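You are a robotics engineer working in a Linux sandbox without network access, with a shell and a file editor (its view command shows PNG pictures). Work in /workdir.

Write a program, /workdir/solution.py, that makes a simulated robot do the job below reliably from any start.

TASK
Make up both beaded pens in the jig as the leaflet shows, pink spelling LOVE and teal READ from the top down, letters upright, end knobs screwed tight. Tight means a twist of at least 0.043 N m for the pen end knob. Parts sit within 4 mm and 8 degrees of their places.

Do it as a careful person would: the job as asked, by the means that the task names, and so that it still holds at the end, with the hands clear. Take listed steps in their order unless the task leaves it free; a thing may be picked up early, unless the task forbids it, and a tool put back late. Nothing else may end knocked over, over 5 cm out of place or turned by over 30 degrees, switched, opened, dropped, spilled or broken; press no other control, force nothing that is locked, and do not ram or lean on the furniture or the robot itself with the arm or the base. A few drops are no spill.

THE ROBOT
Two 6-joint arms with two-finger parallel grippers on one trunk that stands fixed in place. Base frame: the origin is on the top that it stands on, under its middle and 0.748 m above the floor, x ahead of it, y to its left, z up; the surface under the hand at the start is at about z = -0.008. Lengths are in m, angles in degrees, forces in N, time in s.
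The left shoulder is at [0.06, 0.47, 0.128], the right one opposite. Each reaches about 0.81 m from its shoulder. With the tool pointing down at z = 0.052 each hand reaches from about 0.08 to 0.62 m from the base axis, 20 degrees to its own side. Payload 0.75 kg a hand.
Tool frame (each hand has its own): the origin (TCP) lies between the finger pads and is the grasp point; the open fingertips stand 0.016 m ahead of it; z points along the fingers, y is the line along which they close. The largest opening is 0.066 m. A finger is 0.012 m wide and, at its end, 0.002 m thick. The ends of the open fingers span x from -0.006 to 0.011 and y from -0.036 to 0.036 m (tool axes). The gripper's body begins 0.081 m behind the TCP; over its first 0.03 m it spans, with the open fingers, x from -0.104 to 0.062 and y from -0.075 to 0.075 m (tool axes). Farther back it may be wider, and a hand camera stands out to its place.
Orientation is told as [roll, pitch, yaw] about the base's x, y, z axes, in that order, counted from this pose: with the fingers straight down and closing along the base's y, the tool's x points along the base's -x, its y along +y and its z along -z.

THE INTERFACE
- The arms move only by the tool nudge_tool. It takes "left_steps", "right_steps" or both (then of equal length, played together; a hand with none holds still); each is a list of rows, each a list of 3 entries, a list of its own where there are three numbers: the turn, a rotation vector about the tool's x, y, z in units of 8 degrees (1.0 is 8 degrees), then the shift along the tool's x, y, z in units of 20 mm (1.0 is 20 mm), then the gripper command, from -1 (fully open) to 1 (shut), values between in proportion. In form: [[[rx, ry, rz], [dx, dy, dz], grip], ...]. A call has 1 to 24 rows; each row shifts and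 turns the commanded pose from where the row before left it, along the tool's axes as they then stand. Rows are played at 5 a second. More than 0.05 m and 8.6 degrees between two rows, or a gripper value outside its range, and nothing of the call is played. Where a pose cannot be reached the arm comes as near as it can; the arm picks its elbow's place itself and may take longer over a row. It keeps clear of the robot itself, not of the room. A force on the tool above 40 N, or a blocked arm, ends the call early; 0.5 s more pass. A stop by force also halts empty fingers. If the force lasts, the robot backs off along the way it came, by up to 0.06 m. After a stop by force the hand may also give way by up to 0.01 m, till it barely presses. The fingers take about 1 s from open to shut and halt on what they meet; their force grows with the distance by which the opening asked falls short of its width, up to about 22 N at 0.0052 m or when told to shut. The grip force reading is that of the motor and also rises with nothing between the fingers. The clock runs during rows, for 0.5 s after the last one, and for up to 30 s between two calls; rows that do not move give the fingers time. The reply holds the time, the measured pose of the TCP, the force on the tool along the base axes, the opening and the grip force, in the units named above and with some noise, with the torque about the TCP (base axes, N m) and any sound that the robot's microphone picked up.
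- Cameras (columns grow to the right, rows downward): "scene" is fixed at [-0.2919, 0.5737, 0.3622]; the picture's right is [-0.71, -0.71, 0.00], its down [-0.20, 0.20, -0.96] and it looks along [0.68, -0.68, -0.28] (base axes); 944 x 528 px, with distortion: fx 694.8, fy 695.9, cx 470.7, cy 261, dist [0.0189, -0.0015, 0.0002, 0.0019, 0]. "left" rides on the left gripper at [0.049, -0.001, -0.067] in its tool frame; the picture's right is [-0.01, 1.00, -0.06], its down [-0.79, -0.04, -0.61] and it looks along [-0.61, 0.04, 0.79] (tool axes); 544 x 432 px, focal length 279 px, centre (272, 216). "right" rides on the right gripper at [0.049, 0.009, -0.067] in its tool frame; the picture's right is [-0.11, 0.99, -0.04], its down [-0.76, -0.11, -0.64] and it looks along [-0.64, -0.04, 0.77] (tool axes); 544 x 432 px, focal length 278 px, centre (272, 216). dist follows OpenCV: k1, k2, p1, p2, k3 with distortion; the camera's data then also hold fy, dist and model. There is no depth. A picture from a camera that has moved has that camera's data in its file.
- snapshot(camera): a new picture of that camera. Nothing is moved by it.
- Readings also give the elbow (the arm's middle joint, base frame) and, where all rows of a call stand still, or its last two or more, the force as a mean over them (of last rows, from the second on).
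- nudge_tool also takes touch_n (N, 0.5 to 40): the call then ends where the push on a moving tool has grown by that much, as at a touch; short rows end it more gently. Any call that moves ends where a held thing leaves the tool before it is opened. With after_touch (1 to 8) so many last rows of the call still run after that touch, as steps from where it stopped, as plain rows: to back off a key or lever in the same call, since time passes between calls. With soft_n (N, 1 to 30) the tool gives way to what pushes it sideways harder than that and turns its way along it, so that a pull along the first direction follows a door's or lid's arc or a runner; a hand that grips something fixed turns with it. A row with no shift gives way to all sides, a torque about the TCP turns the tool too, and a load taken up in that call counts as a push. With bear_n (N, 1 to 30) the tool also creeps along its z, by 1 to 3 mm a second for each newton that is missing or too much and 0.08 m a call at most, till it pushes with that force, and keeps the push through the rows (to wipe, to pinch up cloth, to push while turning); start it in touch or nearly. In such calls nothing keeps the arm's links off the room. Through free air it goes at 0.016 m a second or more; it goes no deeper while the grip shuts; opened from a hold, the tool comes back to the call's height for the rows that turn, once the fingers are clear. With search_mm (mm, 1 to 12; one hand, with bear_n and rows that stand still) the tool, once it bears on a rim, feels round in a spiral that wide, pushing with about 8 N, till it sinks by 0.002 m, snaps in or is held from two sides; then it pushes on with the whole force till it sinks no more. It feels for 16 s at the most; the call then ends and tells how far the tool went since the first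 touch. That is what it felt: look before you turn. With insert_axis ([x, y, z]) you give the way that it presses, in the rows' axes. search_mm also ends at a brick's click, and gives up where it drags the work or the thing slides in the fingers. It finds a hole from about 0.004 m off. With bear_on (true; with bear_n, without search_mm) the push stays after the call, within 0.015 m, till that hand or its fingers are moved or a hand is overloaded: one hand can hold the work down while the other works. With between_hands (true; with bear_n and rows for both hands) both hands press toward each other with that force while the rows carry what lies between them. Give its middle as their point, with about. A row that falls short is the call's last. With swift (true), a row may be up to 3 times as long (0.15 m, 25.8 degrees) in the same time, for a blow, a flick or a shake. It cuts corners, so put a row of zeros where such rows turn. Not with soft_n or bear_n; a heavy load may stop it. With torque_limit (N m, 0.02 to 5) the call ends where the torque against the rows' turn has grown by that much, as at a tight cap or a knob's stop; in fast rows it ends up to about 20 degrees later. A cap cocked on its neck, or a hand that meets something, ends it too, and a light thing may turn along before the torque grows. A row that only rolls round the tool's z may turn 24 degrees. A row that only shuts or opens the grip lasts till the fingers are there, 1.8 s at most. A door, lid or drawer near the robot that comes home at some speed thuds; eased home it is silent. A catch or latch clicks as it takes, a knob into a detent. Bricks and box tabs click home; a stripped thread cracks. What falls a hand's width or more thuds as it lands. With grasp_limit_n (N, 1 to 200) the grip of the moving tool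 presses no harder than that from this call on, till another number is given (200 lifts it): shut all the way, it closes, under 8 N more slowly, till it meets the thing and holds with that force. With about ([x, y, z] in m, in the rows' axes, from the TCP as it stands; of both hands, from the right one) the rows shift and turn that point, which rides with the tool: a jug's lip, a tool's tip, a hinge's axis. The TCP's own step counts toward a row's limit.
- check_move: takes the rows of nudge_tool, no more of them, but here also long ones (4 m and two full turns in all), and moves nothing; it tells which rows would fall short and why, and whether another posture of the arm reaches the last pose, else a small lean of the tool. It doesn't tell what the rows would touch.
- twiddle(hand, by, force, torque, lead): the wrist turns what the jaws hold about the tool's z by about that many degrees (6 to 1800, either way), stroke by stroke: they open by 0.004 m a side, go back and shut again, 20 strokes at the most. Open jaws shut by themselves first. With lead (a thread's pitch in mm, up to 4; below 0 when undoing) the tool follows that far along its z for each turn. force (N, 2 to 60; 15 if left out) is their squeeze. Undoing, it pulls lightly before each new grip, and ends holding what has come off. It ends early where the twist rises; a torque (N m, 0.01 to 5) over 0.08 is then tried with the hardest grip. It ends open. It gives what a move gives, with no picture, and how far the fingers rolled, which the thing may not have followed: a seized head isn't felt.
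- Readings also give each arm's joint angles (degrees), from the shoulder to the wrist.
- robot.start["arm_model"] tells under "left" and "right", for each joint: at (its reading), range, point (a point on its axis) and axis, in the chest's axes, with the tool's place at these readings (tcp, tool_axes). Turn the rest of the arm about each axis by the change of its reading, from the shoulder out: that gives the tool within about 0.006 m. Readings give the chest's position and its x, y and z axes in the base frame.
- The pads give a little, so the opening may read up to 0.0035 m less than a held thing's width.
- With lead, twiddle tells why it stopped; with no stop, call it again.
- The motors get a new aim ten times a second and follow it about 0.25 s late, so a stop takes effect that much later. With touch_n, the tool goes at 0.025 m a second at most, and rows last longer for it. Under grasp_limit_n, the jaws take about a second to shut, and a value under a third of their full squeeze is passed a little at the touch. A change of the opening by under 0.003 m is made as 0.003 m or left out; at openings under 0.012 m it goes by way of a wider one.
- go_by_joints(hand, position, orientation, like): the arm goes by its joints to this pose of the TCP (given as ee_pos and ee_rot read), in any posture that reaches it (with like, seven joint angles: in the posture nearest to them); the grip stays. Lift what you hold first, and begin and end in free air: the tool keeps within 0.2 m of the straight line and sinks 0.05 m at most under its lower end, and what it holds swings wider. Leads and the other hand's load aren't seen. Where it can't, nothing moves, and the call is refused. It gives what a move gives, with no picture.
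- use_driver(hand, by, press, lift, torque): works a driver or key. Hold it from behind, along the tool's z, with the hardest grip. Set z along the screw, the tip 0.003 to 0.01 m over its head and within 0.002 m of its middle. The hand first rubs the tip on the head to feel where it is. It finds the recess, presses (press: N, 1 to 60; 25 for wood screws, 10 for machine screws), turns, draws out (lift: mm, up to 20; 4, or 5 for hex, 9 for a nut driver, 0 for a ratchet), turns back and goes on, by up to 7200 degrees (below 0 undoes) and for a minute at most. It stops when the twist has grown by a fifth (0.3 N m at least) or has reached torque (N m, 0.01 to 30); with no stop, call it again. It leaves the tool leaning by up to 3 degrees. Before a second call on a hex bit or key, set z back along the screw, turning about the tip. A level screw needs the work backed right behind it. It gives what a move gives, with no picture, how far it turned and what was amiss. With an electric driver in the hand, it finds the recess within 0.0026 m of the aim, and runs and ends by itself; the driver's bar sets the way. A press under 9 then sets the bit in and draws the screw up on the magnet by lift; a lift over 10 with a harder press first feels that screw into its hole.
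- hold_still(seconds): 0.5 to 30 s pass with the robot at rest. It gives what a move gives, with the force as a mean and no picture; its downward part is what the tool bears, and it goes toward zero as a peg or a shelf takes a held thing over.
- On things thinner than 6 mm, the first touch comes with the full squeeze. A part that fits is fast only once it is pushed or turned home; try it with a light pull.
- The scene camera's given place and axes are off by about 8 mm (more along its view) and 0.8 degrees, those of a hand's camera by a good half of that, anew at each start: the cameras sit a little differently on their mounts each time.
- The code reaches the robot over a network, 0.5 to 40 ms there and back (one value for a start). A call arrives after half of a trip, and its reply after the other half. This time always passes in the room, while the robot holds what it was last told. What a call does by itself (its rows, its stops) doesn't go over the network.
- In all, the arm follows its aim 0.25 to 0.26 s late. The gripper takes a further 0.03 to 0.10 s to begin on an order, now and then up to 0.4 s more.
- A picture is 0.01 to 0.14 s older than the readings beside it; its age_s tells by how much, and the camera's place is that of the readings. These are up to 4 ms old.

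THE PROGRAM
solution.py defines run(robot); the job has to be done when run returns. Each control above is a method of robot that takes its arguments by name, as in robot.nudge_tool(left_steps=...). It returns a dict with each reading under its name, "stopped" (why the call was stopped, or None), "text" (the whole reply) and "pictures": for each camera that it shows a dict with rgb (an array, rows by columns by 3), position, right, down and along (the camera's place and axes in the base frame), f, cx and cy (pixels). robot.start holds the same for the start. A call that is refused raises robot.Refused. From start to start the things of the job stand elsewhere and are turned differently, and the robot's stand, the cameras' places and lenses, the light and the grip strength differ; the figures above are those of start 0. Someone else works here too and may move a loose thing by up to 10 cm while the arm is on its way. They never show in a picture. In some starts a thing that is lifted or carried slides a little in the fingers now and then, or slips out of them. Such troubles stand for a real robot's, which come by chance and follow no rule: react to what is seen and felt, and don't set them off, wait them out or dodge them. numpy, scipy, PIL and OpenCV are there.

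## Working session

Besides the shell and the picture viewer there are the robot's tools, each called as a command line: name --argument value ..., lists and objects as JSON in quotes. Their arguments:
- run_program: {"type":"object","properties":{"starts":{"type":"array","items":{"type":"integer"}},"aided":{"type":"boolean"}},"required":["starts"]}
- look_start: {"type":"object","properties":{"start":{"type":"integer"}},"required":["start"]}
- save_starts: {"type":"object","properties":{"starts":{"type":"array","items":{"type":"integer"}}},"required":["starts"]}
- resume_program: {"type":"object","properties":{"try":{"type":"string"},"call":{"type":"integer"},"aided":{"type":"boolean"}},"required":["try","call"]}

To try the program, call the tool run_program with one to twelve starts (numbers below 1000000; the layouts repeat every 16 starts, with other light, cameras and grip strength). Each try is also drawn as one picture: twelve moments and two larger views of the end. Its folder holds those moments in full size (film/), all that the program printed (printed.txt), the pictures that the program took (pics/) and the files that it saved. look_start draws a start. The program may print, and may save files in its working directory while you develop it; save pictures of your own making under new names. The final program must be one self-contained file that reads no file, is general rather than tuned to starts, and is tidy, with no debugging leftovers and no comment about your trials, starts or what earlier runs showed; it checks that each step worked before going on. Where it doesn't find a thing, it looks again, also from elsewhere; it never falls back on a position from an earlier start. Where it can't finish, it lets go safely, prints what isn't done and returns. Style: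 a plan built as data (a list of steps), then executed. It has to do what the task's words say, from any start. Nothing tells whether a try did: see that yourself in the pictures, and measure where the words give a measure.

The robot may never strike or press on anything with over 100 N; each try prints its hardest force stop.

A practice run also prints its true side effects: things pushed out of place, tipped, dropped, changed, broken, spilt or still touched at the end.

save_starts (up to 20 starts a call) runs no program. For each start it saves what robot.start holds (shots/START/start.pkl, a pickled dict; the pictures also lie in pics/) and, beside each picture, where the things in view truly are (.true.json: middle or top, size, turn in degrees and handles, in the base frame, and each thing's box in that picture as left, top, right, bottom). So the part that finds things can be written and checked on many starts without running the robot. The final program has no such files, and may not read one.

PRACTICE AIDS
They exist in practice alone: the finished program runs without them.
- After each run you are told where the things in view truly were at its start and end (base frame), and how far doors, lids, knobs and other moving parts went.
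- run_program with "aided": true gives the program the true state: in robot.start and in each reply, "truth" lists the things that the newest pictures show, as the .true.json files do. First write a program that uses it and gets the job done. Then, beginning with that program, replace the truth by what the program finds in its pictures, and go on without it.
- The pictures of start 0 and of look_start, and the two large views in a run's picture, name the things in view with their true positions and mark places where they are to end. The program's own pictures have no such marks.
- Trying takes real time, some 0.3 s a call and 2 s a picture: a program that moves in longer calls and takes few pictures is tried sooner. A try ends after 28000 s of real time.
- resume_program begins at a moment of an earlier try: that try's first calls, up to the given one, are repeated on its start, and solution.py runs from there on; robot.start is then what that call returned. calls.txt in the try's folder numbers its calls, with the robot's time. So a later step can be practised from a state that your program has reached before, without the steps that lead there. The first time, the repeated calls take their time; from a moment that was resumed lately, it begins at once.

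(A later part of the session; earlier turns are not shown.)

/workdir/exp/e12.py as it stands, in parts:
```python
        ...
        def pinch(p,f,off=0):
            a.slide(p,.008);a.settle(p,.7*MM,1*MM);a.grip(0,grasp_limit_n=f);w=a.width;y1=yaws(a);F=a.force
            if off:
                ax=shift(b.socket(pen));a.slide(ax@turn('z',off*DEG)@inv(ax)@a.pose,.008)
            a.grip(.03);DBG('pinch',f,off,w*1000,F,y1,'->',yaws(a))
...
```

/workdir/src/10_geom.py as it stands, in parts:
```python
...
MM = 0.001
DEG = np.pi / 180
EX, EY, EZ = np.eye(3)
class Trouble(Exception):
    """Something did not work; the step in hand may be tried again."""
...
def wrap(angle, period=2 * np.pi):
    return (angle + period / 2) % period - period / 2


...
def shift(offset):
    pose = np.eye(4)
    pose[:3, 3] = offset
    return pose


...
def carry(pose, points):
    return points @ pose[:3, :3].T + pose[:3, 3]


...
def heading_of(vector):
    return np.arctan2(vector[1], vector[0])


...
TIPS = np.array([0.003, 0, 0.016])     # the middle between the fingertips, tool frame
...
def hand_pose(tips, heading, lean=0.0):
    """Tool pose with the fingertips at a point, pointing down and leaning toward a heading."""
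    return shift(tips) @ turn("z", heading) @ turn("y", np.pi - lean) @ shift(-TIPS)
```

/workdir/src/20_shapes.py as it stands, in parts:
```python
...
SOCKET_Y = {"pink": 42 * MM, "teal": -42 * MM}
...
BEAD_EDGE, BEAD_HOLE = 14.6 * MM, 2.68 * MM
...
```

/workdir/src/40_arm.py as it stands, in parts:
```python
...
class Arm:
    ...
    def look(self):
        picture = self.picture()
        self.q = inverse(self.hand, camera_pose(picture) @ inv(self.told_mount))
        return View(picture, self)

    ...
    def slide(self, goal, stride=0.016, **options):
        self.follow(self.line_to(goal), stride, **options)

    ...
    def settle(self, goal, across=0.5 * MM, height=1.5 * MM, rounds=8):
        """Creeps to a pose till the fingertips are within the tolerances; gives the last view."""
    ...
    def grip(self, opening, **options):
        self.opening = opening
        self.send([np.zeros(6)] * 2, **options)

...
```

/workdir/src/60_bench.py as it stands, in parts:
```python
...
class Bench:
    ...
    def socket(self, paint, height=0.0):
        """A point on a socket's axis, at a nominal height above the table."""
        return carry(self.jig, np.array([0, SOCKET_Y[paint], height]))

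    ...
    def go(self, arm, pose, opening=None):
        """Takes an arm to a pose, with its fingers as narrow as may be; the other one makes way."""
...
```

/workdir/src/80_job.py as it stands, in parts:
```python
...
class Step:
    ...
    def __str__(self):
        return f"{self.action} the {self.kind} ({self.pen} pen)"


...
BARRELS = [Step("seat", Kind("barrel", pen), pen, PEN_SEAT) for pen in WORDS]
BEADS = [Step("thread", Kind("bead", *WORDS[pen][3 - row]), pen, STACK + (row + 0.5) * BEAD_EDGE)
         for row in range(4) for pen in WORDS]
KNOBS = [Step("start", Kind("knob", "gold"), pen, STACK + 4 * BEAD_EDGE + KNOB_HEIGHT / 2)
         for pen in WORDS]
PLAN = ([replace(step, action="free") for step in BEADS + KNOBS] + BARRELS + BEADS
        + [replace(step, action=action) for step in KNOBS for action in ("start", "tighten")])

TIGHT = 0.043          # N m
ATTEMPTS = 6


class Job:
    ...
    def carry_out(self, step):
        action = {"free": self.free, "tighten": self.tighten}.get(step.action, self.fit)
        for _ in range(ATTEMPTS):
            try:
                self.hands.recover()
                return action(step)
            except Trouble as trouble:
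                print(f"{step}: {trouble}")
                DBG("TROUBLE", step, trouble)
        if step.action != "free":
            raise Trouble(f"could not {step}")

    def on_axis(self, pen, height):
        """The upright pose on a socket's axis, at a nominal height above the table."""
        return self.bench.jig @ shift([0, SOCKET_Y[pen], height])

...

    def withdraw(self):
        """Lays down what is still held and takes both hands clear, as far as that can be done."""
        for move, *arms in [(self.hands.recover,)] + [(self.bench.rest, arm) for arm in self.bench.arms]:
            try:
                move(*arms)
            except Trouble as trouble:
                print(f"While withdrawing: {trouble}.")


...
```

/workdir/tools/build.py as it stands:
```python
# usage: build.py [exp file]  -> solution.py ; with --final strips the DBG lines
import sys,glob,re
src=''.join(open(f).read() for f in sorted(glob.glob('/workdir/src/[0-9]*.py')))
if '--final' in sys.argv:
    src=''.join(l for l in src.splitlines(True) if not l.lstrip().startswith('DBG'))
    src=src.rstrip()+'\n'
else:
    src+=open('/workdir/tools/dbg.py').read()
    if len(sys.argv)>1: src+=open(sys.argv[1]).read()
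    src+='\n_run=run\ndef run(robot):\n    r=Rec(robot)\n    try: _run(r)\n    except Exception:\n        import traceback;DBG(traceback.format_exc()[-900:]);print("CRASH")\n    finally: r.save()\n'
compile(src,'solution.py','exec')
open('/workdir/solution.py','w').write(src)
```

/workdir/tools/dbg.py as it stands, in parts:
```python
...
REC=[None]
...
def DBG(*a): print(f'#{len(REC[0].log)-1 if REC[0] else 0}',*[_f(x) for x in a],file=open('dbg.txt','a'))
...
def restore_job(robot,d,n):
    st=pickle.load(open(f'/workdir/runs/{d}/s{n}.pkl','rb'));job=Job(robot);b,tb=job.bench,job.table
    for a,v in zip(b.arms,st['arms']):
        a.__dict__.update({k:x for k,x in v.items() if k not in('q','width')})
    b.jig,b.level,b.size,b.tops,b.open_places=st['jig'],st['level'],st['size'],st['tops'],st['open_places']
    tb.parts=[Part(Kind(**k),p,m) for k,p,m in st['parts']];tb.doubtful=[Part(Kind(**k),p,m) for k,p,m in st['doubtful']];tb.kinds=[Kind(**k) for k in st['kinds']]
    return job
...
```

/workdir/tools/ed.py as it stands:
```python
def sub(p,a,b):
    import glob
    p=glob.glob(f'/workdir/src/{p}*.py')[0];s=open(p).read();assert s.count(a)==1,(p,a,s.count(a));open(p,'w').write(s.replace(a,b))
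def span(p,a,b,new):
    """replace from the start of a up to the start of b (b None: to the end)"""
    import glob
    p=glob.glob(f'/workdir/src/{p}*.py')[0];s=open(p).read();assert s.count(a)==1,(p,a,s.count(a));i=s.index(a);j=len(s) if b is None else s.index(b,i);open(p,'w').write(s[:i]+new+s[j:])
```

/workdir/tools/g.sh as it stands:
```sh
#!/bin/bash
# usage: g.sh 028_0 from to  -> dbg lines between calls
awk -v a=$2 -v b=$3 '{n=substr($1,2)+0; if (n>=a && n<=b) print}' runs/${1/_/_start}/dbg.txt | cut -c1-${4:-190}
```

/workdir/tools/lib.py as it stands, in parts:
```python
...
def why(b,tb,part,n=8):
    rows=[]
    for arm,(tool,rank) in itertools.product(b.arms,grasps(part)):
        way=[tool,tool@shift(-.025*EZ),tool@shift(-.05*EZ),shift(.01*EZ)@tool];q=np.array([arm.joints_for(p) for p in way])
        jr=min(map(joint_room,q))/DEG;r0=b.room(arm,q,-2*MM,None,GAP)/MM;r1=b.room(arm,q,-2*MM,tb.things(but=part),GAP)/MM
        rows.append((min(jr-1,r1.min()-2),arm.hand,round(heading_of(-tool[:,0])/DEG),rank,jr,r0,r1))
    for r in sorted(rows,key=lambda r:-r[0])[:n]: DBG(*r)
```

```bash
cd /workdir && cat > /tmp/e.py <<'E'
exec(open('/workdir/tools/ed.py').read())
sub('80','''        + [replace(step, action=action) for step in KNOBS for action in ("start", "tighten")])
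''','''        + [replace(step, action=action) for step in KNOBS for action in ("start", "tighten")]
        + [replace(step, action="square") for step in BARRELS])
''')
sub('80','''        return f"{self.action} the {self.kind} ({self.pen} pen)"
''','''        what = "beads" if self.action == "square" else self.kind
        return f"{self.action} the {what} ({self.pen} pen)"
''')
sub('80','''        action = {"free": self.free, "tighten": self.tighten}.get(step.action, self.fit)
''','''        fetches = step.action in ("seat", "thread", "start")
        action = self.fit if fetches else getattr(self, step.action)
''')
sub('80','''    def withdraw(self):''','''    def pinch(self, arm, tools):
        """Squares a threaded bead to the first tool pose; tells whether one pinch did that.

        A bead that jams on its corners is taken in the second pose and turned clockwise.
        """
        for tool in (tools[0], *[tools[1]] * 4):
            arm.slide(tool, 0.008)
            arm.settle(tool, 0.7 * MM, 1 * MM)
            arm.grip(0, grasp_limit_n=200)
            jammed = arm.width > 1.05 * BEAD_EDGE * self.bench.size
            DBG("  pinch", arm.width / MM / self.bench.size, arm.force, yaws(self.bench, arm))
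            if tool is tools[1]:
                arm.slide(tools[0], 0.008)
            arm.grip(WIDE_GAP)
            if not jammed:
                return tool is tools[0]
        raise Trouble("a bead does not turn")

    def square(self, step):
        """Pinches a pen's beads from the bottom up till two rounds find them all square."""
        rows = [self.on_axis(step.pen, bead.height - 1.5 * MM)[:3, 3]
                for bead in BEADS if bead.pen == step.pen]
        ways = []
        for arm, lean, side in itertools.product(self.bench.arms, (35, 45, 25, 15), range(4)):
            heading = heading_of(self.bench.jig[:, 0]) + side * 90 * DEG - SOCKET_PLAY / 3
            tools = [[hand_pose(row, heading + swing * DEG, lean * DEG) for swing in (0, 25)]
                     for row in rows]
            away = tools[-1][0] @ shift(-0.04 * EZ)
            strain = self.hands.strain(arm, sum(tools, [away]), None, WIDE_GAP, step.pen)
            ways.append((strain + 0.1 * abs(lean - 38), arm, tools, away))
        strain, arm, tools, away = min(ways, key=lambda way: way[0])
        DBG("  square", arm.hand, strain)
        if strain == np.inf:
            raise Trouble("no hand gets at them")
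        self.bench.go(arm, away, WIDE_GAP)
        arm.slide(tools[-1][0], 0.008)
        rounds = []
        while rounds[-2:] != [True, True] and len(rounds) < 8:
            rounds.append(all([self.pinch(arm, pair) for pair in tools]))
        arm.slide(away, 0.008)
        DBG("  squared", yaws(self.bench, arm))
        if not rounds[-1]:
            raise Trouble("they do not stay square")

    def withdraw(self):''')
sub('80','''ATTEMPTS = 6
''','''WIDE_GAP = 0.03        # the opening that passes beads however they are turned
SOCKET_PLAY = 6 * DEG  # how far tightening turns a pen clockwise in its socket
ATTEMPTS = 6
''')
E
python /tmp/e.py; cat >> tools/dbg.py <<'E'
def yaws(b,a):
    if 'truth' not in b.robot.start: return ''
    jy=heading_of(b.jig[:,0])/DEG;a.look();pen=min(SOCKET_Y,key=lambda p:norm(b.socket(p)[:2]-carry(a.pose,TIPS+.02*EZ)[:2]))
    T=sorted([t for t in REC[0].truth if norm(np.array(t['centre'][:2])-b.socket(pen)[:2])<.02],key=lambda t:t['centre'][2])
    return ' '.join(f"{t['name'][:3]}:{wrap(t['yaw']-jy-30*('barrel' in t['name']),60 if 'barrel' in t['name'] else 90):.0f}" for t in T)
E
cat > exp/e13.py <<'E'
def run(robot):
    job=restore_job(robot,'030_start7',23)
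    for s in PLAN[24:]: job.carry_out(s)
    job.withdraw()
E
python tools/build.py exp/e13.py; tail -2 runs/032_start7/calls.txt
```

```text
1867 2379.9 s nudge_tool
1868 2382.2 s nudge_tool
```

resume_program --try "032_start7" --call 1868 --aided true

```text
start 7: the program ran to its end; ended at 2580 s after 220 calls; force stops 0; side effects: none; picture: runs/033_start7/film.png
truly, at the start (base frame, m): pink pen barrel middle [0.326, 0.183, 0.01], turned 46.0 degrees; white letter bead middle [0.26, 0.07, -0.001], turned 19.0 degrees; purple letter bead middle [0.288, -0.309, -0.001], turned -47.0 degrees; orange letter bead middle [0.251, -0.066, -0.001], turned -14.0 degrees; red letter bead middle [0.356, -0.125, -0.001], turned -40.0 degrees; teal pen barrel middle [0.373, 0.197, 0.01], turned 10.0 degrees; green letter bead middle [0.473, 0.044, -0.001], turned 36.0 degrees; yellow letter bead middle [0.268, -0.176, -0.001], turned -89.0 degrees; white letter bead middle [0.45, -0.133, -0.001], turned -21.0 degrees; blue letter bead middle [0.445, -0.198, -0.001], turned -77.0 degrees; pen end knob middle [0.21, -0.037, 0.0], turned -137.0 degrees; pen end knob middle [0.208, 0.286, 0.0], turned -37.0 degrees; pen rest middle [0.344, 0.205, -0.001], turned -76.0 degrees; leaflet middle [0.612, 0.088, 0.132], turned -82.0 degrees; flower type block middle [0.245, 0.415, 0.003], turned -77.0 degrees
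truly, at the end (base frame, m): pink pen barrel middle [0.346, 0.06, 0.081], turned -86.0 degrees; white letter bead middle [0.353, -0.017, 0.128], turned 93.0 degrees; purple letter bead middle [0.347, 0.059, 0.113], turned -178.0 degrees; orange letter bead middle [0.346, 0.058, 0.128], turned 3.0 degrees; red letter bead middle [0.347, 0.058, 0.142], turned -176.0 degrees; teal pen barrel middle [0.353, -0.019, 0.081], turned -25.0 degrees; green letter bead middle [0.353, -0.018, 0.098], turned 94.0 degrees; yellow letter bead middle [0.353, -0.017, 0.113], turned 3.0 degrees; white letter bead middle [0.346, 0.059, 0.098], turned 2.0 degrees; blue letter bead middle [0.353, -0.016, 0.142], turned 5.0 degrees; pen end knob middle [0.347, 0.058, 0.158], turned -169.0 degrees; pen end knob middle [0.353, -0.016, 0.158], turned -7.0 degrees; letter s type block middle [0.254, 0.541, 0.003], turned -127.0 degrees; letter l type block middle [0.188, 0.542, 0.003], turned -103.0 degrees; letter i type block middle [0.184, 0.46, 0.002], turned -41.0 degrees; flower type block middle [0.245, 0.415, 0.003], turned -77.0 degrees
square the beads (teal pen): stopped in row 2 (right hand): the held thing left the tool; the commanded pose is now the measured one
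```

```bash
cd /workdir && cut -c1-150 runs/$(ls runs | tail -1)/dbg.txt
```

```text
#2   square left 2.599
#10   pinch 14.195 [0.2 0.4 0.3] pin:-0 whi:-3 pur:-3 ora:14 red:34 pen:7
#17   pinch 14.603 [0.3 -1.1 -0.4] pin:-0 whi:-3 pur:-2 ora:5 red:28 pen:7
#38   pinch 15.216 [1.8 -0.1 -0.1] pin:-0 whi:-3 pur:-3 ora:1 red:18 pen:7
#45   pinch 14.603 [3.2 -2.7 0.6] pin:-0 whi:-3 pur:-3 ora:1 red:-1 pen:7
#52   pinch 14.195 [0. -0.9 0.6] pin:-0 whi:-2 pur:-2 ora:1 red:-1 pen:7
#61   pinch 14.399 [0. -0.6 0.3] pin:-0 whi:-2 pur:-2 ora:-0 red:-2 pen:7
#76   pinch 14.195 [2.1 -3.4 0.4] pin:-0 whi:-2 pur:-2 ora:-1 red:-2 pen:7
#81   pinch 14.195 [1.6 -1.6 0.] pin:-1 whi:-4 pur:-3 ora:-2 red:-1 pen:5
#84   squared pin:-1 whi:-3 pur:-3 ora:-2 red:-1 pen:6
#84   square right 1.906
#98   pinch 14.399 [-0.4 -0.9 -0.6] tea:-0 gre:-1 yel:-2 whi:-0 blu:40 pen:-12
#103   pinch 14.399 [0.5 0.8 0.6] tea:-0 gre:-1 yel:-2 whi:1 blu:40 pen:-12
#114   pinch 14.195 [2.3 1.6 0.] tea:-0 gre:-1 yel:-2 whi:1 blu:41 pen:-12
#118 STOP nudge_tool stopped in row 2 (right hand): the held thing left the tool; the commanded pose is now the measured one
#118 TROUBLE square the beads (teal pen) stopped in row 2 (right hand): the held thing left the tool; the commanded pose is now the measured one
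#121   square right 1.906
#144   pinch 14.399 [-2. -2.8 -0.1] tea:-0 gre:-1 yel:-0 whi:4 blu:4 pen:-12
#155   pinch 14.399 [1.5 1.1 -1.1] tea:-0 gre:-1 yel:-1 whi:3 blu:3 pen:-12
#162   pinch 14.399 [-0.6 0.3 0.1] tea:-0 gre:-1 yel:-1 whi:-1 blu:1 pen:-12
#171   pinch 14.093 [1.3 1.5 0.3] tea:-0 gre:-1 yel:-1 whi:-1 blu:1 pen:-12
#182   pinch 14.399 [-1.6 -1.7 -0.3] tea:-0 gre:-1 yel:-1 whi:-1 blu:1 pen:-12
#191   pinch 14.399 [-0.2 -1. 0.1] tea:-0 gre:-1 yel:-2 whi:-2 blu:-0 pen:-12
#204   pinch 14.399 [2.7 2.8 0.4] tea:-0 gre:-1 yel:-2 whi:-2 blu:-0 pen:-12
#215   pinch 14.093 [2.2 2.3 0.2] tea:-0 gre:-1 yel:-2 whi:-2 blu:-0 pen:-12
#218   squared tea:-0 gre:-1 yel:-2 whi:-2 blu:-0 pen:-12
```

```bash
cd /workdir && python tools/build.py && rm -rf runs/029_start{0,11,12,14,15,3,4,5,7,8} && sed -i 's/grasps(part))/grasps(part,False))/' tools/lib.py && timeout 500 python tools/t18.py 3 8 2>&1 | tail -30 | cut -c1-170
```

```text
3 (re:R25) pi:L-30>60 te:L-30>60 wh:R35 gr:R25 pu:L15 ye:R25 or:R25 wh:R25 re:L15 bl:L25 go:L15 <112,l0,329,21> go:L25 <56,r8,175,30> 5s
8 (go:L15) pi:L-30>60 te:L-30>60 wh:L15 gr:R25 (pu:R15) pu:L25 ye:L15 (or:R15) or:L25 wh:R-15[8] re:R35[9] bl:R25 go:L15 <147,l0,329,25> go:L15 <56,l29,161,43> 8s
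```

run_program --starts '[0,2,3,5,6,9,10,12]' --aided true

```text
start 0: the program ran to its end; ended at 2427 s after 1901 calls; force stops 0; side effects: none; picture: runs/034_start0/film.png
truly, at the start (base frame, m): pink pen barrel middle [0.219, 0.216, 0.009], turned 60.0 degrees; white letter bead middle [0.416, -0.089, -0.001], turned 51.0 degrees; purple letter bead middle [0.395, 0.001, -0.001], turned -97.0 degrees; orange letter bead middle [0.423, -0.21, -0.001], turned -150.0 degrees; red letter bead middle [0.253, 0.038, -0.001], turned 59.0 degrees; teal pen barrel middle [0.264, 0.192, 0.009], turned 60.0 degrees; green letter bead middle [0.319, -0.296, -0.001], turned -31.0 degrees; yellow letter bead middle [0.438, -0.115, -0.001], turned -24.0 degrees; white letter bead middle [0.353, -0.2, -0.001], turned 82.0 degrees; blue letter bead middle [0.264, -0.013, -0.001], turned 2.0 degrees; pen end knob middle [0.407, 0.035, 0.0], turned -68.0 degrees; pen end knob middle [0.398, 0.183, 0.0], turned -37.0 degrees; pen rest middle [0.251, 0.221, -0.001], turned -119.0 degrees; leaflet middle [0.589, 0.005, 0.122], turned -93.0 degrees; flower type block middle [0.286, 0.389, 0.003], turned -103.0 degrees; letter b type block middle [0.359, 0.414, 0.004], turned -97.0 degrees
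truly, at the end (base frame, m): pink pen barrel middle [0.35, 0.0, 0.08], turned -89.0 degrees; white letter bead middle [0.352, -0.08, 0.126], turned 179.0 degrees; purple letter bead middle [0.351, -0.002, 0.112], turned -90.0 degrees; orange letter bead middle [0.35, -0.002, 0.126], turned 0.0 degrees; red letter bead middle [0.351, -0.003, 0.141], turned 90.0 degrees; teal pen barrel middle [0.351, -0.08, 0.08], turned -32.0 degrees; green letter bead middle [0.352, -0.08, 0.097], turned 89.0 degrees; yellow letter bead middle [0.351, -0.08, 0.112], turned 179.0 degrees; white letter bead middle [0.351, -0.001, 0.097], turned 92.0 degrees; blue letter bead middle [0.351, -0.08, 0.141], turned 89.0 degrees; pen end knob middle [0.351, -0.003, 0.157], turned -127.0 degrees; pen end knob middle [0.352, -0.08, 0.157], turned 143.0 degrees; letter s type block middle [0.281, 0.471, 0.004], turned -63.0 degrees; letter b type block middle [0.359, 0.414, 0.004], turned -97.0 degrees; letter e type block middle [0.401, 0.488, 0.003], turned -63.0 degrees; pen rest middle [0.251, 0.221, -0.001], turned -119.0 degrees

start 2: the program ran to its end; ended at 1970 s after 1563 calls; force stops 0; side effects: none; picture: runs/034_start2/film.png
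truly, at the start (base frame, m): pink pen barrel middle [0.239, 0.155, 0.016], turned -71.0 degrees; white letter bead middle [0.233, -0.02, 0.005], turned -25.0 degrees; purple letter bead middle [0.355, 0.077, 0.005], turned -45.0 degrees; orange letter bead middle [0.309, -0.203, 0.005], turned -48.0 degrees; red letter bead middle [0.225, 0.035, 0.005], turned 146.0 degrees; teal pen barrel middle [0.288, 0.167, 0.016], turned -71.0 degrees; green letter bead middle [0.178, -0.296, 0.005], turned -179.0 degrees; yellow letter bead middle [0.47, -0.057, 0.005], turned 92.0 degrees; white letter bead middle [0.221, -0.255, 0.005], turned 143.0 degrees; blue letter bead middle [0.448, -0.306, 0.005], turned 155.0 degrees; pen end knob middle [0.453, 0.069, 0.006], turned -109.0 degrees; pen end knob middle [0.461, 0.177, 0.006], turned -59.0 degrees; heart type block middle [0.391, 0.464, 0.008], turned -47.0 degrees; letter i type block middle [0.337, 0.519, 0.009], turned -85.0 degrees; letter s type block middle [0.324, 0.444, 0.009], turned -77.0 degrees; letter e type block middle [0.468, 0.424, 0.008], turned -50.0 degrees
truly, at the end (base frame, m): pink pen barrel middle [0.361, -0.039, 0.092], turned -93.0 degrees; white letter bead middle [0.361, -0.039, 0.11], turned -5.0 degrees; purple letter bead middle [0.362, -0.039, 0.125], turned -5.0 degrees; orange letter bead middle [0.361, -0.038, 0.141], turned 175.0 degrees; red letter bead middle [0.361, -0.039, 0.156], turned 175.0 degrees; white letter bead middle [0.356, -0.126, 0.141], turned -95.0 degrees; blue letter bead middle [0.357, -0.126, 0.156], turned -94.0 degrees; pen end knob middle [0.361, -0.039, 0.174], turned -162.0 degrees; pen end knob middle [0.357, -0.126, 0.174], turned -173.0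 degrees; letter x type block middle [0.279, 0.524, 0.008], turned -110.0 degrees; letter l type block middle [0.273, 0.455, 0.008], turned -37.0 degrees; letter i type block middle [0.337, 0.519, 0.009], turned -85.0 degrees; letter s type block middle [0.324, 0.444, 0.009], turned -77.0 degrees; letter i type block middle [0.253, 0.381, 0.009], turned -78.0 degrees; heart type block middle [0.391, 0.464, 0.008], turned -47.0 degrees; flower type block middle [0.313, 0.345, 0.008], turned -103.0 degrees

start 3: the program ran to its end; ended at 2308 s after 1798 calls; force stops 0; side effects: none; picture: runs/034_start3/film.png
truly, at the start (base frame, m): pink pen barrel middle [0.251, 0.244, 0.012], turned 82.0 degrees; white letter bead middle [0.322, -0.133, 0.001], turned -158.0 degrees; purple letter bead middle [0.361, 0.133, 0.001], turned -132.0 degrees; orange letter bead middle [0.422, -0.179, 0.001], turned 169.0 degrees; red letter bead middle [0.446, -0.059, 0.001], turned 126.0 degrees; teal pen barrel middle [0.296, 0.222, 0.012], turned 67.0 degrees; green letter bead middle [0.37, -0.159, 0.001], turned 126.0 degrees; yellow letter bead middle [0.522, -0.216, 0.001], turned 26.0 degrees; white letter bead middle [0.4, -0.079, 0.001], turned 18.0 degrees; blue letter bead middle [0.305, 0.123, 0.001], turned -104.0 degrees; pen end knob middle [0.407, 0.107, 0.002], turned -91.0 degrees; pen end knob middle [0.068, 0.193, 0.002], turned -32.0 degrees; pen rest middle [0.284, 0.253, 0.001], turned -110.0 degrees; leaflet middle [0.594, 0.099, 0.126], turned -84.0 degrees; flower type block middle [0.256, 0.438, 0.005], turned -100.0 degrees; letter b type block middle [0.312, 0.47, 0.005], turned -101.0 degrees
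truly, at the end (base frame, m): pink pen barrel middle [0.339, 0.048, 0.085], turned -85.0 degrees; white letter bead middle [0.339, 0.047, 0.103], turned 95.0 degrees; purple letter bead middle [0.339, 0.047, 0.118], turned -176.0 degrees; orange letter bead middle [0.339, 0.047, 0.133], turned -86.0 degrees; red letter bead middle [0.339, 0.046, 0.148], turned 94.0 degrees; teal pen barrel middle [0.348, -0.034, 0.085], turned -29.0 degrees; blue letter bead middle [0.348, -0.034, 0.148], turned -86.0 degrees; pen end knob middle [0.339, 0.046, 0.164], turned 48.0 degrees; pen end knob middle [0.348, -0.034, 0.164], turned -141.0 degrees; letter s type block middle [0.245, 0.52, 0.006], turned -41.0 degrees; letter l type block middle [0.177, 0.511, 0.006], turned -95.0 degrees; letter i type block middle [0.224, 0.576, 0.006], turned -37.0 degrees; letter i type block middle [0.187, 0.446, 0.006], turned -94.0 degrees; flower type block middle [0.256, 0.438, 0.005], turned -100.0 degrees; letter x type block middle [0.166, 0.568, 0.005], turned -59.0 degrees; letter b type block middle [0.312, 0.47, 0.005], turned -101.0 degrees

start 5: the program ran to its end; ended at 2058 s after 1633 calls; force stops 0; side effects: none; picture: runs/034_start5/film.png
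truly, at the start (base frame, m): pink pen barrel middle [0.361, 0.118, 0.017], turned 86.0 degrees; white letter bead middle [0.113, -0.248, 0.005], turned -61.0 degrees; purple letter bead middle [0.367, -0.246, 0.005], turned 57.0 degrees; orange letter bead middle [0.423, -0.177, 0.005], turned 6.0 degrees; red letter bead middle [0.345, -0.346, 0.005], turned -6.0 degrees; teal pen barrel middle [0.412, 0.119, 0.017], turned 86.0 degrees; green letter bead middle [0.172, -0.158, 0.005], turned 35.0 degrees; yellow letter bead middle [0.276, -0.418, 0.005], turned -106.0 degrees; white letter bead middle [0.291, -0.11, 0.005], turned 36.0 degrees; blue letter bead middle [0.219, -0.025, 0.005], turned 100.0 degrees; pen end knob middle [0.258, -0.166, 0.006], turned -108.0 degrees; pen end knob middle [0.213, 0.088, 0.006], turned -140.0 degrees; pen rest middle [0.388, 0.143, 0.006], turned -89.0 degrees; leaflet middle [0.581, -0.235, 0.137], turned -100.0 degrees; flower type block middle [0.306, 0.327, 0.009], turned -53.0 degrees; letter b type block middle [0.373, 0.334, 0.009], turned -68.0 degrees
truly, at the end (base frame, m): pink pen barrel middle [0.358, -0.074, 0.091], turned -30.0 degrees; white letter bead middle [0.36, -0.158, 0.139], turned -171.0 degrees; purple letter bead middle [0.358, -0.074, 0.124], turned -91.0 degrees; orange letter bead middle [0.358, -0.074, 0.139], turned -90.0 degrees; red letter bead middle [0.358, -0.074, 0.154], turned -1.0 degrees; teal pen barrel middle [0.359, -0.159, 0.091], turned -24.0 degrees; green letter bead middle [0.359, -0.158, 0.109], turned 11.0 degrees; yellow letter bead middle [0.36, -0.158, 0.124], turned 100.0 degrees; white letter bead middle [0.358, -0.074, 0.109], turned 88.0 degrees; blue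 letter bead middle [0.359, -0.158, 0.154], turned 178.0 degrees; pen end knob middle [0.358, -0.074, 0.171], turned -161.0 degrees; pen end knob middle [0.359, -0.159, 0.171], turned 145.0 degrees; letter x type block middle [0.238, 0.484, 0.009], turned -26.0 degrees; letter i type block middle [0.29, 0.461, 0.009], turned -40.0 degrees; letter l type block middle [0.227, 0.403, 0.01], turned -74.0 degrees; letter s type block middle [0.305, 0.4, 0.01], turned -107.0 degrees
free the orange O bead (pink pen): stopped in row 23 (right hand): the arm was blocked; the commanded pose is now the measured one

start 6: the program ran to its end; ended at 2469 s after 2000 calls; force stops 0; side effects: none; picture: runs/034_start6/film.png
truly, at the start (base frame, m): pink pen barrel middle [0.141, 0.126, 0.018], turned -52.0 degrees; white letter bead middle [0.227, -0.018, 0.007], turned 79.0 degrees; purple letter bead middle [0.254, 0.024, 0.007], turned 49.0 degrees; orange letter bead middle [0.422, 0.073, 0.007], turned -79.0 degrees; red letter bead middle [0.282, -0.234, 0.007], turned -93.0 degrees; teal pen barrel middle [0.183, 0.15, 0.018], turned -52.0 degrees; green letter bead middle [0.313, -0.153, 0.007], turned -66.0 degrees; yellow letter bead middle [0.365, -0.236, 0.007], turned 163.0 degrees; white letter bead middle [0.409, -0.217, 0.007], turned 40.0 degrees; blue letter bead middle [0.184, 0.027, 0.007], turned 49.0 degrees; pen end knob middle [0.27, 0.14, 0.008], turned -104.0 degrees; pen end knob middle [0.493, 0.25, 0.008], turned 157.0 degrees; pen rest middle [0.153, 0.153, 0.007], turned -60.0 degrees; leaflet middle [0.592, -0.055, 0.135], turned -87.0 degrees; flower type block middle [0.281, 0.448, 0.011], turned -126.0 degrees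; letter b type block middle [0.34, 0.466, 0.011], turned -81.0 degrees
truly, at the end (base frame, m): pink pen barrel middle [0.342, 0.059, 0.096], turned 27.0 degrees; white letter bead middle [0.343, 0.059, 0.115], turned 90.0 degrees; purple letter bead middle [0.343, 0.058, 0.131], turned 0.0 degrees; orange letter bead middle [0.343, 0.058, 0.147], turned 179.0 degrees; red letter bead middle [0.342, 0.059, 0.163], turned -180.0 degrees; teal pen barrel middle [0.345, -0.03, 0.096], turned -29.0 degrees; green letter bead middle [0.345, -0.03, 0.115], turned -91.0 degrees; yellow letter bead middle [0.345, -0.03, 0.131], turned 88.0 degrees; white letter bead middle [0.344, -0.031, 0.147], turned 179.0 degrees; blue letter bead middle [0.345, -0.03, 0.163], turned -2.0 degrees; pen end knob middle [0.342, 0.059, 0.18], turned -164.0 degrees; pen end knob middle [0.345, -0.031, 0.18], turned 71.0 degrees; letter l type block middle [0.209, 0.527, 0.011], turned -75.0 degrees; letter i type block middle [0.218, 0.475, 0.01], turned -55.0 degrees; letter s type block middle [0.271, 0.538, 0.01], turned -49.0 degrees; letter x type block middle [0.205, 0.589, 0.011], turned -132.0 degrees
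tighten the gold knob (teal pen): stopped in row 7 (right hand): the held thing left the tool; the commanded pose is now the measured one
tighten the gold knob (teal pen): stopped in row 11 (right hand): the held thing left the tool; the commanded pose is now the measured one

start 9: the program ran to its end; ended at 3158 s after 2568 calls; force stops 0; side effects: none; picture: runs/034_start9/film.png
truly, at the start (base frame, m): pink pen barrel middle [0.138, 0.139, 0.012], turned 96.0 degrees; white letter bead middle [0.369, -0.241, 0.002], turned 147.0 degrees; purple letter bead middle [0.316, 0.112, 0.002], turned -164.0 degrees; orange letter bead middle [0.487, -0.283, 0.002], turned -51.0 degrees; red letter bead middle [0.412, 0.111, 0.002], turned -78.0 degrees; teal pen barrel middle [0.184, 0.152, 0.012], turned 96.0 degrees; green letter bead middle [0.373, -0.363, 0.002], turned -6.0 degrees; yellow letter bead middle [0.166, -0.288, 0.002], turned 125.0 degrees; white letter bead middle [0.254, -0.03, 0.002], turned 176.0 degrees; blue letter bead middle [0.426, -0.239, 0.002], turned -45.0 degrees; pen end knob middle [0.326, 0.211, 0.003], turned -77.0 degrees; pen end knob middle [0.374, 0.074, 0.003], turned 24.0 degrees; letter b type block middle [0.384, 0.427, 0.006], turned -47.0 degrees; heart type block middle [0.382, 0.513, 0.006], turned -70.0 degrees; letter e type block middle [0.457, 0.464, 0.006], turned -107.0 degrees; letter s type block middle [0.32, 0.495, 0.006], turned -104.0 degrees
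truly, at the end (base frame, m): pink pen barrel middle [0.351, 0.001, 0.091], turned -96.0 degrees; white letter bead middle [0.35, 0.001, 0.11], turned 174.0 degrees; purple letter bead middle [0.35, 0.001, 0.125], turned 84.0 degrees; orange letter bead middle [0.35, 0.001, 0.141], turned -6.0 degrees; red letter bead middle [0.351, 0.001, 0.157], turned -95.0 degrees; teal pen barrel middle [0.346, -0.086, 0.091], turned -34.0 degrees; green letter bead middle [0.346, -0.085, 0.11], turned 85.0 degrees; yellow letter bead middle [0.346, -0.084, 0.125], turned 175.0 degrees; white letter bead middle [0.346, -0.084, 0.141], turned 175.0 degrees; blue letter bead middle [0.346, -0.083, 0.157], turned -6.0 degrees; pen end knob middle [0.351, 0.001, 0.175], turned -113.0 degrees; pen end knob middle [0.346, -0.083, 0.175], turned 169.0 degrees; letter l type block middle [0.263, 0.481, 0.006], turned -66.0 degrees; letter x type block middle [0.261, 0.559, 0.006], turned -136.0 degrees; letter i type block middle [0.246, 0.43, 0.006], turned -110.0 degrees; letter s type block middle [0.32, 0.495, 0.006], turned -104.0 degrees
tighten the gold knob (teal pen): stopped in row 14 (right hand): the held thing left the tool; the commanded pose is now the measured one
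tighten the gold knob (teal pen): stopped in row 14 (right hand): the held thing left the tool; the commanded pose is now the measured one

start 10: the program ran to its end; ended at 3261 s after 1767 calls; force stops 0; side effects: none; picture: runs/034_start10/film.png
truly, at the start (base frame, m): pink pen barrel middle [0.15, -0.043, 0.01], turned 103.0 degrees; white letter bead middle [0.193, -0.187, 0.0], turned -179.0 degrees; purple letter bead middle [0.273, -0.125, 0.0], turned 30.0 degrees; orange letter bead middle [0.201, -0.257, 0.0], turned -88.0 degrees; red letter bead middle [0.329, -0.299, 0.0], turned 61.0 degrees; teal pen barrel middle [0.195, -0.028, 0.01], turned 103.0 degrees; green letter bead middle [0.493, -0.329, 0.0], turned -106.0 degrees; yellow letter bead middle [0.36, -0.41, 0.0], turned -11.0 degrees; white letter bead middle [0.286, -0.214, 0.0], turned -168.0 degrees; blue letter bead middle [0.432, -0.079, 0.0], turned 75.0 degrees; pen end knob middle [0.496, -0.146, 0.001], turned -110.0 degrees; pen end knob middle [0.365, 0.142, 0.001], turned 26.0 degrees; leaflet middle [0.555, 0.557, 0.116], turned -83.0 degrees; heart type block middle [0.337, 0.44, 0.004], turned -80.0 degrees; letter r type block middle [0.392, 0.395, 0.005], turned -133.0 degrees; letter e type block middle [0.387, 0.338, 0.004], turned -98.0 degrees
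truly, at the end (base frame, m): pink pen barrel middle [0.364, -0.159, 0.08], turned -26.0 degrees; white letter bead middle [0.364, -0.159, 0.096], turned 1.0 degrees; purple letter bead middle [0.364, -0.159, 0.111], turned 95.0 degrees; orange letter bead middle [0.364, -0.159, 0.125], turned 91.0 degrees; red letter bead middle [0.364, -0.159, 0.139], turned -87.0 degrees; teal pen barrel middle [0.371, -0.238, 0.08], turned 96.0 degrees; green letter bead middle [0.371, -0.238, 0.096], turned 6.0 degrees; yellow letter bead middle [0.371, -0.238, 0.111], turned 6.0 degrees; white letter bead middle [0.371, -0.238, 0.125], turned -174.0 degrees; blue letter bead middle [0.371, -0.238, 0.139], turned -174.0 degrees; pen end knob middle [0.496, -0.146, 0.001], turned -110.0 degrees; pen end knob middle [0.364, -0.159, 0.155], turned 45.0 degrees; type chase middle [0.235, 0.571, 0.002], turned -69.0 degrees; heart type block middle [0.337, 0.456, 0.004], turned -57.0 degrees; letter i type block middle [0.243, 0.382, 0.004], turned -130.0 degrees; letter x type block middle [0.186, 0.384, 0.004], turned -48.0 degrees
start the gold knob (teal pen): the gold knob is no longer where it was
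start the gold knob (teal pen): the gold knob is no longer where it was
start the gold knob (teal pen): the gold knob is not in the fingers
start the gold knob (teal pen): the gold knob was not found
start the gold knob (teal pen): the gold knob was not found
start the gold knob (teal pen): the gold knob was not found
Giving up: could not start the gold knob (teal pen).
Not done: start the gold knob (teal pen)
Not done: tighten the gold knob (teal pen)
Not done: square the beads (pink pen)
Not done: square the beads (teal pen)

start 12: the program ran to its end; ended at 2307 s after 1760 calls; force stops 0; side effects: none; picture: runs/034_start12/film.png
truly, at the start (base frame, m): pink pen barrel middle [0.227, 0.277, 0.017], turned 49.0 degrees; white letter bead middle [0.203, 0.047, 0.007], turned 150.0 degrees; purple letter bead middle [0.118, -0.073, 0.007], turned -110.0 degrees; orange letter bead middle [0.429, -0.182, 0.007], turned 172.0 degrees; red letter bead middle [0.412, -0.03, 0.007], turned -86.0 degrees; teal pen barrel middle [0.273, 0.282, 0.017], turned 112.0 degrees; green letter bead middle [0.482, -0.053, 0.007], turned 102.0 degrees; yellow letter bead middle [0.227, -0.159, 0.007], turned -133.0 degrees; white letter bead middle [0.343, 0.158, 0.007], turned 97.0 degrees; blue letter bead middle [0.252, 0.101, 0.007], turned -148.0 degrees; pen end knob middle [0.2, 0.142, 0.007], turned 168.0 degrees; pen end knob middle [0.358, 0.263, 0.007], turned 29.0 degrees; pen rest middle [0.251, 0.297, 0.007], turned -84.0 degrees; flower type block middle [0.304, 0.439, 0.011], turned -52.0 degrees; leaflet middle [0.615, 0.035, 0.126], turned -83.0 degrees; letter b type block middle [0.326, 0.511, 0.011], turned -46.0 degrees
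truly, at the end (base frame, m): pink pen barrel middle [0.355, 0.077, 0.086], turned 35.0 degrees; white letter bead middle [0.355, 0.077, 0.103], turned -177.0 degrees; purple letter bead middle [0.355, 0.077, 0.118], turned 3.0 degrees; orange letter bead middle [0.356, 0.076, 0.132], turned -87.0 degrees; red letter bead middle [0.355, 0.076, 0.146], turned 2.0 degrees; teal pen barrel middle [0.361, -0.002, 0.086], turned -25.0 degrees; green letter bead middle [0.36, -0.001, 0.103], turned -179.0 degrees; yellow letter bead middle [0.36, -0.001, 0.118], turned -180.0 degrees; white letter bead middle [0.36, -0.001, 0.132], turned -179.0 degrees; blue letter bead middle [0.36, -0.001, 0.146], turned 92.0 degrees; pen end knob middle [0.356, 0.076, 0.162], turned -173.0 degrees; pen end knob middle [0.36, 0.0, 0.162], turned -81.0 degrees; flower type block middle [0.304, 0.439, 0.011], turned -52.0 degrees; pen rest middle [0.25, 0.297, 0.007], turned -85.0 degrees
thread the blue R bead (teal pen): stopped in row 9 (right hand): the held thing left the tool; the commanded pose is now the measured one
```

```bash
cd /workdir; grep -n "STOP" runs/034_start5/dbg.txt | cut -c1-100; tools/g.sh 034_5 85 140 170 | grep -v STEP; echo; tail -32 runs/034_start5/dbg.txt | cut -c1-130
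```

```text
7:#93 STOP nudge_tool stopped in row 23 (right hand): the arm was blocked; the commanded pose is now
#91 calib (12 14) 0.801 [0.354 -0.118 -0. 0.011 1.015] [2.897 3.222 1.097 5.293 0.595]
#93 STOP nudge_tool stopped in row 23 (right hand): the arm was blocked; the commanded pose is now the measured one
#93 TROUBLE free the orange O bead (pink pen) stopped in row 23 (right hand): the arm was blocked; the commanded pose is now the measured one
#107   examine orange O bead 0 [0.42 -0.178 0.007] 0.832 0.888 0.674
#107 confirm orange O bead [0.42 -0.178 0.007] 0.018 0.674 ()
#111   examine orange O bead 0 [0.42 -0.178 0.007] 0.841 0.888 0.678
#111 confirm orange O bead [0.42 -0.178 0.007] 0.019 0.678 ()

#1327   turned 756 0.029 15. [-0.4 0.3 0.5] [-2.879 -1.376 -0.323]
#1332   turned 861 0.013 15. [2.3 1.8 -1.] [0.97 -0.056 -0.328]
#1337   turned 966 0.01 15. [1. 1.4 -0.3] [1.277 -0.181 -0.319]
#1348   turned 1078 -0.003 15. [-1.5 -0.2 -0.6] [-1.172 0.054 -0.245]
#1353   turned 1183 0.025 15. [2.8 2.3 -0.1] [-0.652 0.104 -0.205]
#1358   turned 1288 0.029 15. [2.5 3. 0.4] [2.169 -0.078 -0.323]
#1373   turned 1400 0.002 15. [-2.8 -1.7 -0.3] [-1.574 0.776 0.044]
#1378   turned 1505 0.011 15. [2.6 3.1 -0.2] [0.3 0.056 0.218]
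#1383   turned 1610 -0.003 15. [3.2 2.7 0.] [2.024 0.025 -0.025]
#1421   turned 1722 0.102 15.4 [-1.6 -0.3 0.2] [-0.974 -0.307 -0.658]
#1424 STEP 24 square the beads (pink pen)
#1424   square left 2.009
#1445   pinch 14.389 [-2.2 3.1 0.5] pin:-1 whi:-1 pur:-4 ora:-3 red:-1 pen:18
#1466   pinch 14.389 [3.1 -3.7 0.8] pin:-1 whi:-1 pur:-2 ora:-1 red:0 pen:18
#1471   pinch 14.389 [-3.3 3.9 1.] pin:-1 whi:-1 pur:-2 ora:-2 red:-2 pen:18
#1478   pinch 14.389 [2.1 -1.6 0.4] pin:-1 whi:-1 pur:-2 ora:-3 red:-2 pen:18
#1485   pinch 14.389 [-0.1 0.4 1.2] pin:-1 whi:-3 pur:-3 ora:-4 red:-4 pen:18
#1500   pinch 14.389 [3.5 -3.7 -0.9] pin:-1 whi:-3 pur:-2 ora:0 red:-1 pen:18
#1515   pinch 14.389 [3.4 -5.2 -0.9] pin:-1 whi:-3 pur:-2 ora:-1 red:-2 pen:18
#1520   pinch 14.389 [0.9 -1.3 0.3] pin:-1 whi:-3 pur:-2 ora:-1 red:-2 pen:18
#1523   squared pin:-1 whi:-3 pur:-2 ora:-1 red:-2 pen:18
#1523 STEP 25 square the beads (teal pen)
#1523   square right 2.016
#1537   pinch 14.488 [-0.8 -0.2 0.3] tea:-2 gre:-3 yel:-15 whi:-2 blu:-3 pen:-43
#1542   pinch 14.389 [0. 0.6 0.9] tea:-2 gre:-3 yel:-3 whi:2 blu:4 pen:-42
#1555   pinch 14.389 [2. 1.4 0.9] tea:-2 gre:-3 yel:-3 whi:-4 blu:2 pen:-42
#1562   pinch 14.685 [-0.7 -0.4 -0.6] tea:0 gre:-2 yel:-2 whi:-2 blu:-2 pen:-41
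#1583   pinch 14.389 [-1.5 -0.8 0.7] tea:0 gre:-2 yel:-2 whi:-2 blu:-4 pen:-41
#1588   pinch 14.389 [1.7 1.8 0.] tea:0 gre:-2 yel:-3 whi:-2 blu:-4 pen:-41
#1607   pinch 14.389 [0.5 0.1 -0.8] tea:0 gre:-1 yel:-3 whi:-3 blu:-6 pen:-41
#1628   pinch 14.389 [1.5 1. -0.3] tea:5 gre:10 yel:9 whi:8 blu:-3 pen:-35
#1631   squared tea:5 gre:10 yel:9 whi:8 blu:-3 pen:-36
```

```bash
cd /workdir && awk '/STEP 20/{f=1} f' runs/034_start10/dbg.txt | grep -v "turned\|examine" | cut -c1-170 | head -60
```

```text
#673 STEP 20 start the gold knob (pink pen)
#680 confirm gold knob [0.366 0.142 0.] 0.001 0.88 (0.338 0.134)
#680 take gold knob right 0.025 [63.766 53.716 52.013 -3.132 41.019 7.444] [48.77 -4.255 113.82 -11.986 38.414 22.12] 6.948
#686   close in 0.854 [0.367 0.144 0.]
#689   close in 0.904 [0.367 0.144 0.001]
#697   watch   14.3 0.845 [2.747 0. 14.274] [0.109 -0.16 -0.311] [-0.001 0.161 0.001]
#705   rod [0.3 -0.1 0.2] 0.55
#731   lower 7.1/0.0/0 6.7/0.7/0 4.9/1.7/0 4.4/1.9/2 4.7/0.7/2 4.7/0.9/3 4.6/2.1/7
#732   MISSED 1.347
#740   rod [0.1 -0.7 0.2] 0.564
#763   lower 8.5/0.0/0 7.1/0.8/1 5.6/0.7/0 4.9/0.3/2 4.6/1.1/3 4.7/0.6/2 4.6/1.4/4 4.5/0.5/5
#764   MISSED 1.325
#772   rod [-0.5 -2.5 0.4] 0.577
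#783   lower 9.1/0.0/0 6.8/1.4/1 4.2/0.2/1 3.1/0.4/1 1.9/0.5/1 1.6/1.6/5
#791   check 0.885 True [0.462 1.159 2.972]
#791 STEP 21 tighten the gold knob (pink pen)
#791   strokes right 0 47
#988 STEP 22 start the gold knob (teal pen)
#998 confirm gold knob [0.26 0.246 0.002] 0.002 0.499 (0.174 0.284)
#998 confirm gold knob [0.272 0.25 0.001] 90.002 0.456 (0.151 0.201)
#998 confirm gold knob [0.216 0.25 0.001] 89.999 0.471 (0.138 0.253)
#998 confirm gold knob [0.21 0.243 0.001] 89.999 0.475 (0.177 0.323)
#998 confirm gold knob [0.335 0.258 0.001] 89.997 0.573 (0.221 0.287)
#998 confirm gold knob [0.195 0.317 0.001] 90. 0.414 (0.273 0.377)
#998 confirm gold knob [0.38 0.343 0.002] 0.001 0.617 (0.2 0.303)
#1002 confirm gold knob [0.344 0.262 0.001] 89.999 0.5 (0.191 0.31)
#1002 confirm gold knob [0.273 0.248 0.002] 0.001 0.484 (0.235 0.285)
#1002 confirm gold knob [0.38 0.344 0.002] 0.002 0.602 (0.173 0.331)
#1002 confirm gold knob [0.219 0.251 0.002] 0.001 0.722 (0.234 0.449)
#1002 confirm gold knob [0.212 -0.01 0.001] 89.999 0.544 (0.444 0.397)
#1006 confirm gold knob [0.22 0.252 0.002] 0.004 0.51 (0.235 0.284)
#1006 confirm gold knob [0.259 0.246 0.002] 0.001 0.536 (0.109 0.213)
#1006 confirm gold knob [0.257 0.32 0.001] 89.999 0.541 (0.152 0.229)
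#1046 confirm gold knob [0.22 0.252 0.002] 0.003 0.511 (0.279 0.283)
#1046 confirm gold knob [0.259 0.245 0.002] 0.002 0.521 (0.239 0.245)
#1046 confirm gold knob [0.256 0.322 0.001] 89.999 0.543 (0.284 0.291)
#1050 confirm gold knob [0.191 0.329 0.001] 89.997 0.482 (0.288 0.211)
#1050 confirm gold knob [0.218 0.252 0.002] 0.001 0.596 (0.269 0.349)
#1050 confirm gold knob [0.209 0.239 0.003] 0.001 0.555 (0.141 0.271)
#1050 confirm gold knob [0.264 0.332 0.001] 90.001 0.559 (0.28 0.307)
#1050 confirm gold knob [0.237 0.389 0.002] 0.001 0.566 (0.266 0.433)
#1050 confirm gold knob [0.271 0.251 0.003] 0.002 0.609 (0.247 0.297)
#1050 confirm gold knob [0.388 0.389 0.002] 0.001 0.529 (0.27 0.094)
#1054 confirm gold knob [0.184 0.394 0.001] 90. 0.524 (0.349 0.359)
#1054 confirm gold knob [0.19 0.328 0.001] 90. 0.473 (0.348 0.413)
#1054 confirm gold knob [0.237 0.389 0.002] 0.001 0.666 (0.295 0.468)
#1054 confirm gold knob [0.259 0.327 0.001] 90.002 0.787 (0.302 0.501)
#1054 take gold knob left 0.025 [13.232 6.333 134.713 29.514 58.528 39.538] [65.555 42.959 76.474 52.236 45.321 -88.803] 7.827
#1058 TROUBLE start the gold knob (teal pen) the gold knob is no longer where it was
#1063 confirm gold knob [0.265 0.333 0.001] 90. 0.496 (0.132 0.229)
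#1063 confirm gold knob [0.238 0.389 0.001] 89.998 0.387 (0.279 0.374)
#1063 confirm gold knob [0.193 0.328 0.001] 90. 0.747 (0.267 0.323)
#1063 take gold knob left 0.025 [38.779 9.001 130.853 7.483 69.341 10.575] [65.555 42.959 76.474 52.236 45.321 -88.803] 7.205
#1066 TROUBLE start the gold knob (teal pen) the gold knob is no longer where it was
#1071 confirm gold knob [0.192 0.329 0.001] 89.999 0.513 (0.315 0.338)
#1071 confirm gold knob [0.185 0.393 0.001] 89.999 0.423 (0.299 0.323)
#1071 confirm gold knob [0.262 0.332 0.001] 90.002 0.642 (0.176 0.28)
#1071 confirm gold knob [0.237 0.389 0.002] 0.003 0.604 (0.207 0.265)
#1071 confirm gold knob [0.219 0.25 0.002] 0.001 0.625 (0.167 0.292)
#1071 confirm gold knob [0.275 0.248 0.002] 0.001 0.569 (0.294 0.309)
```

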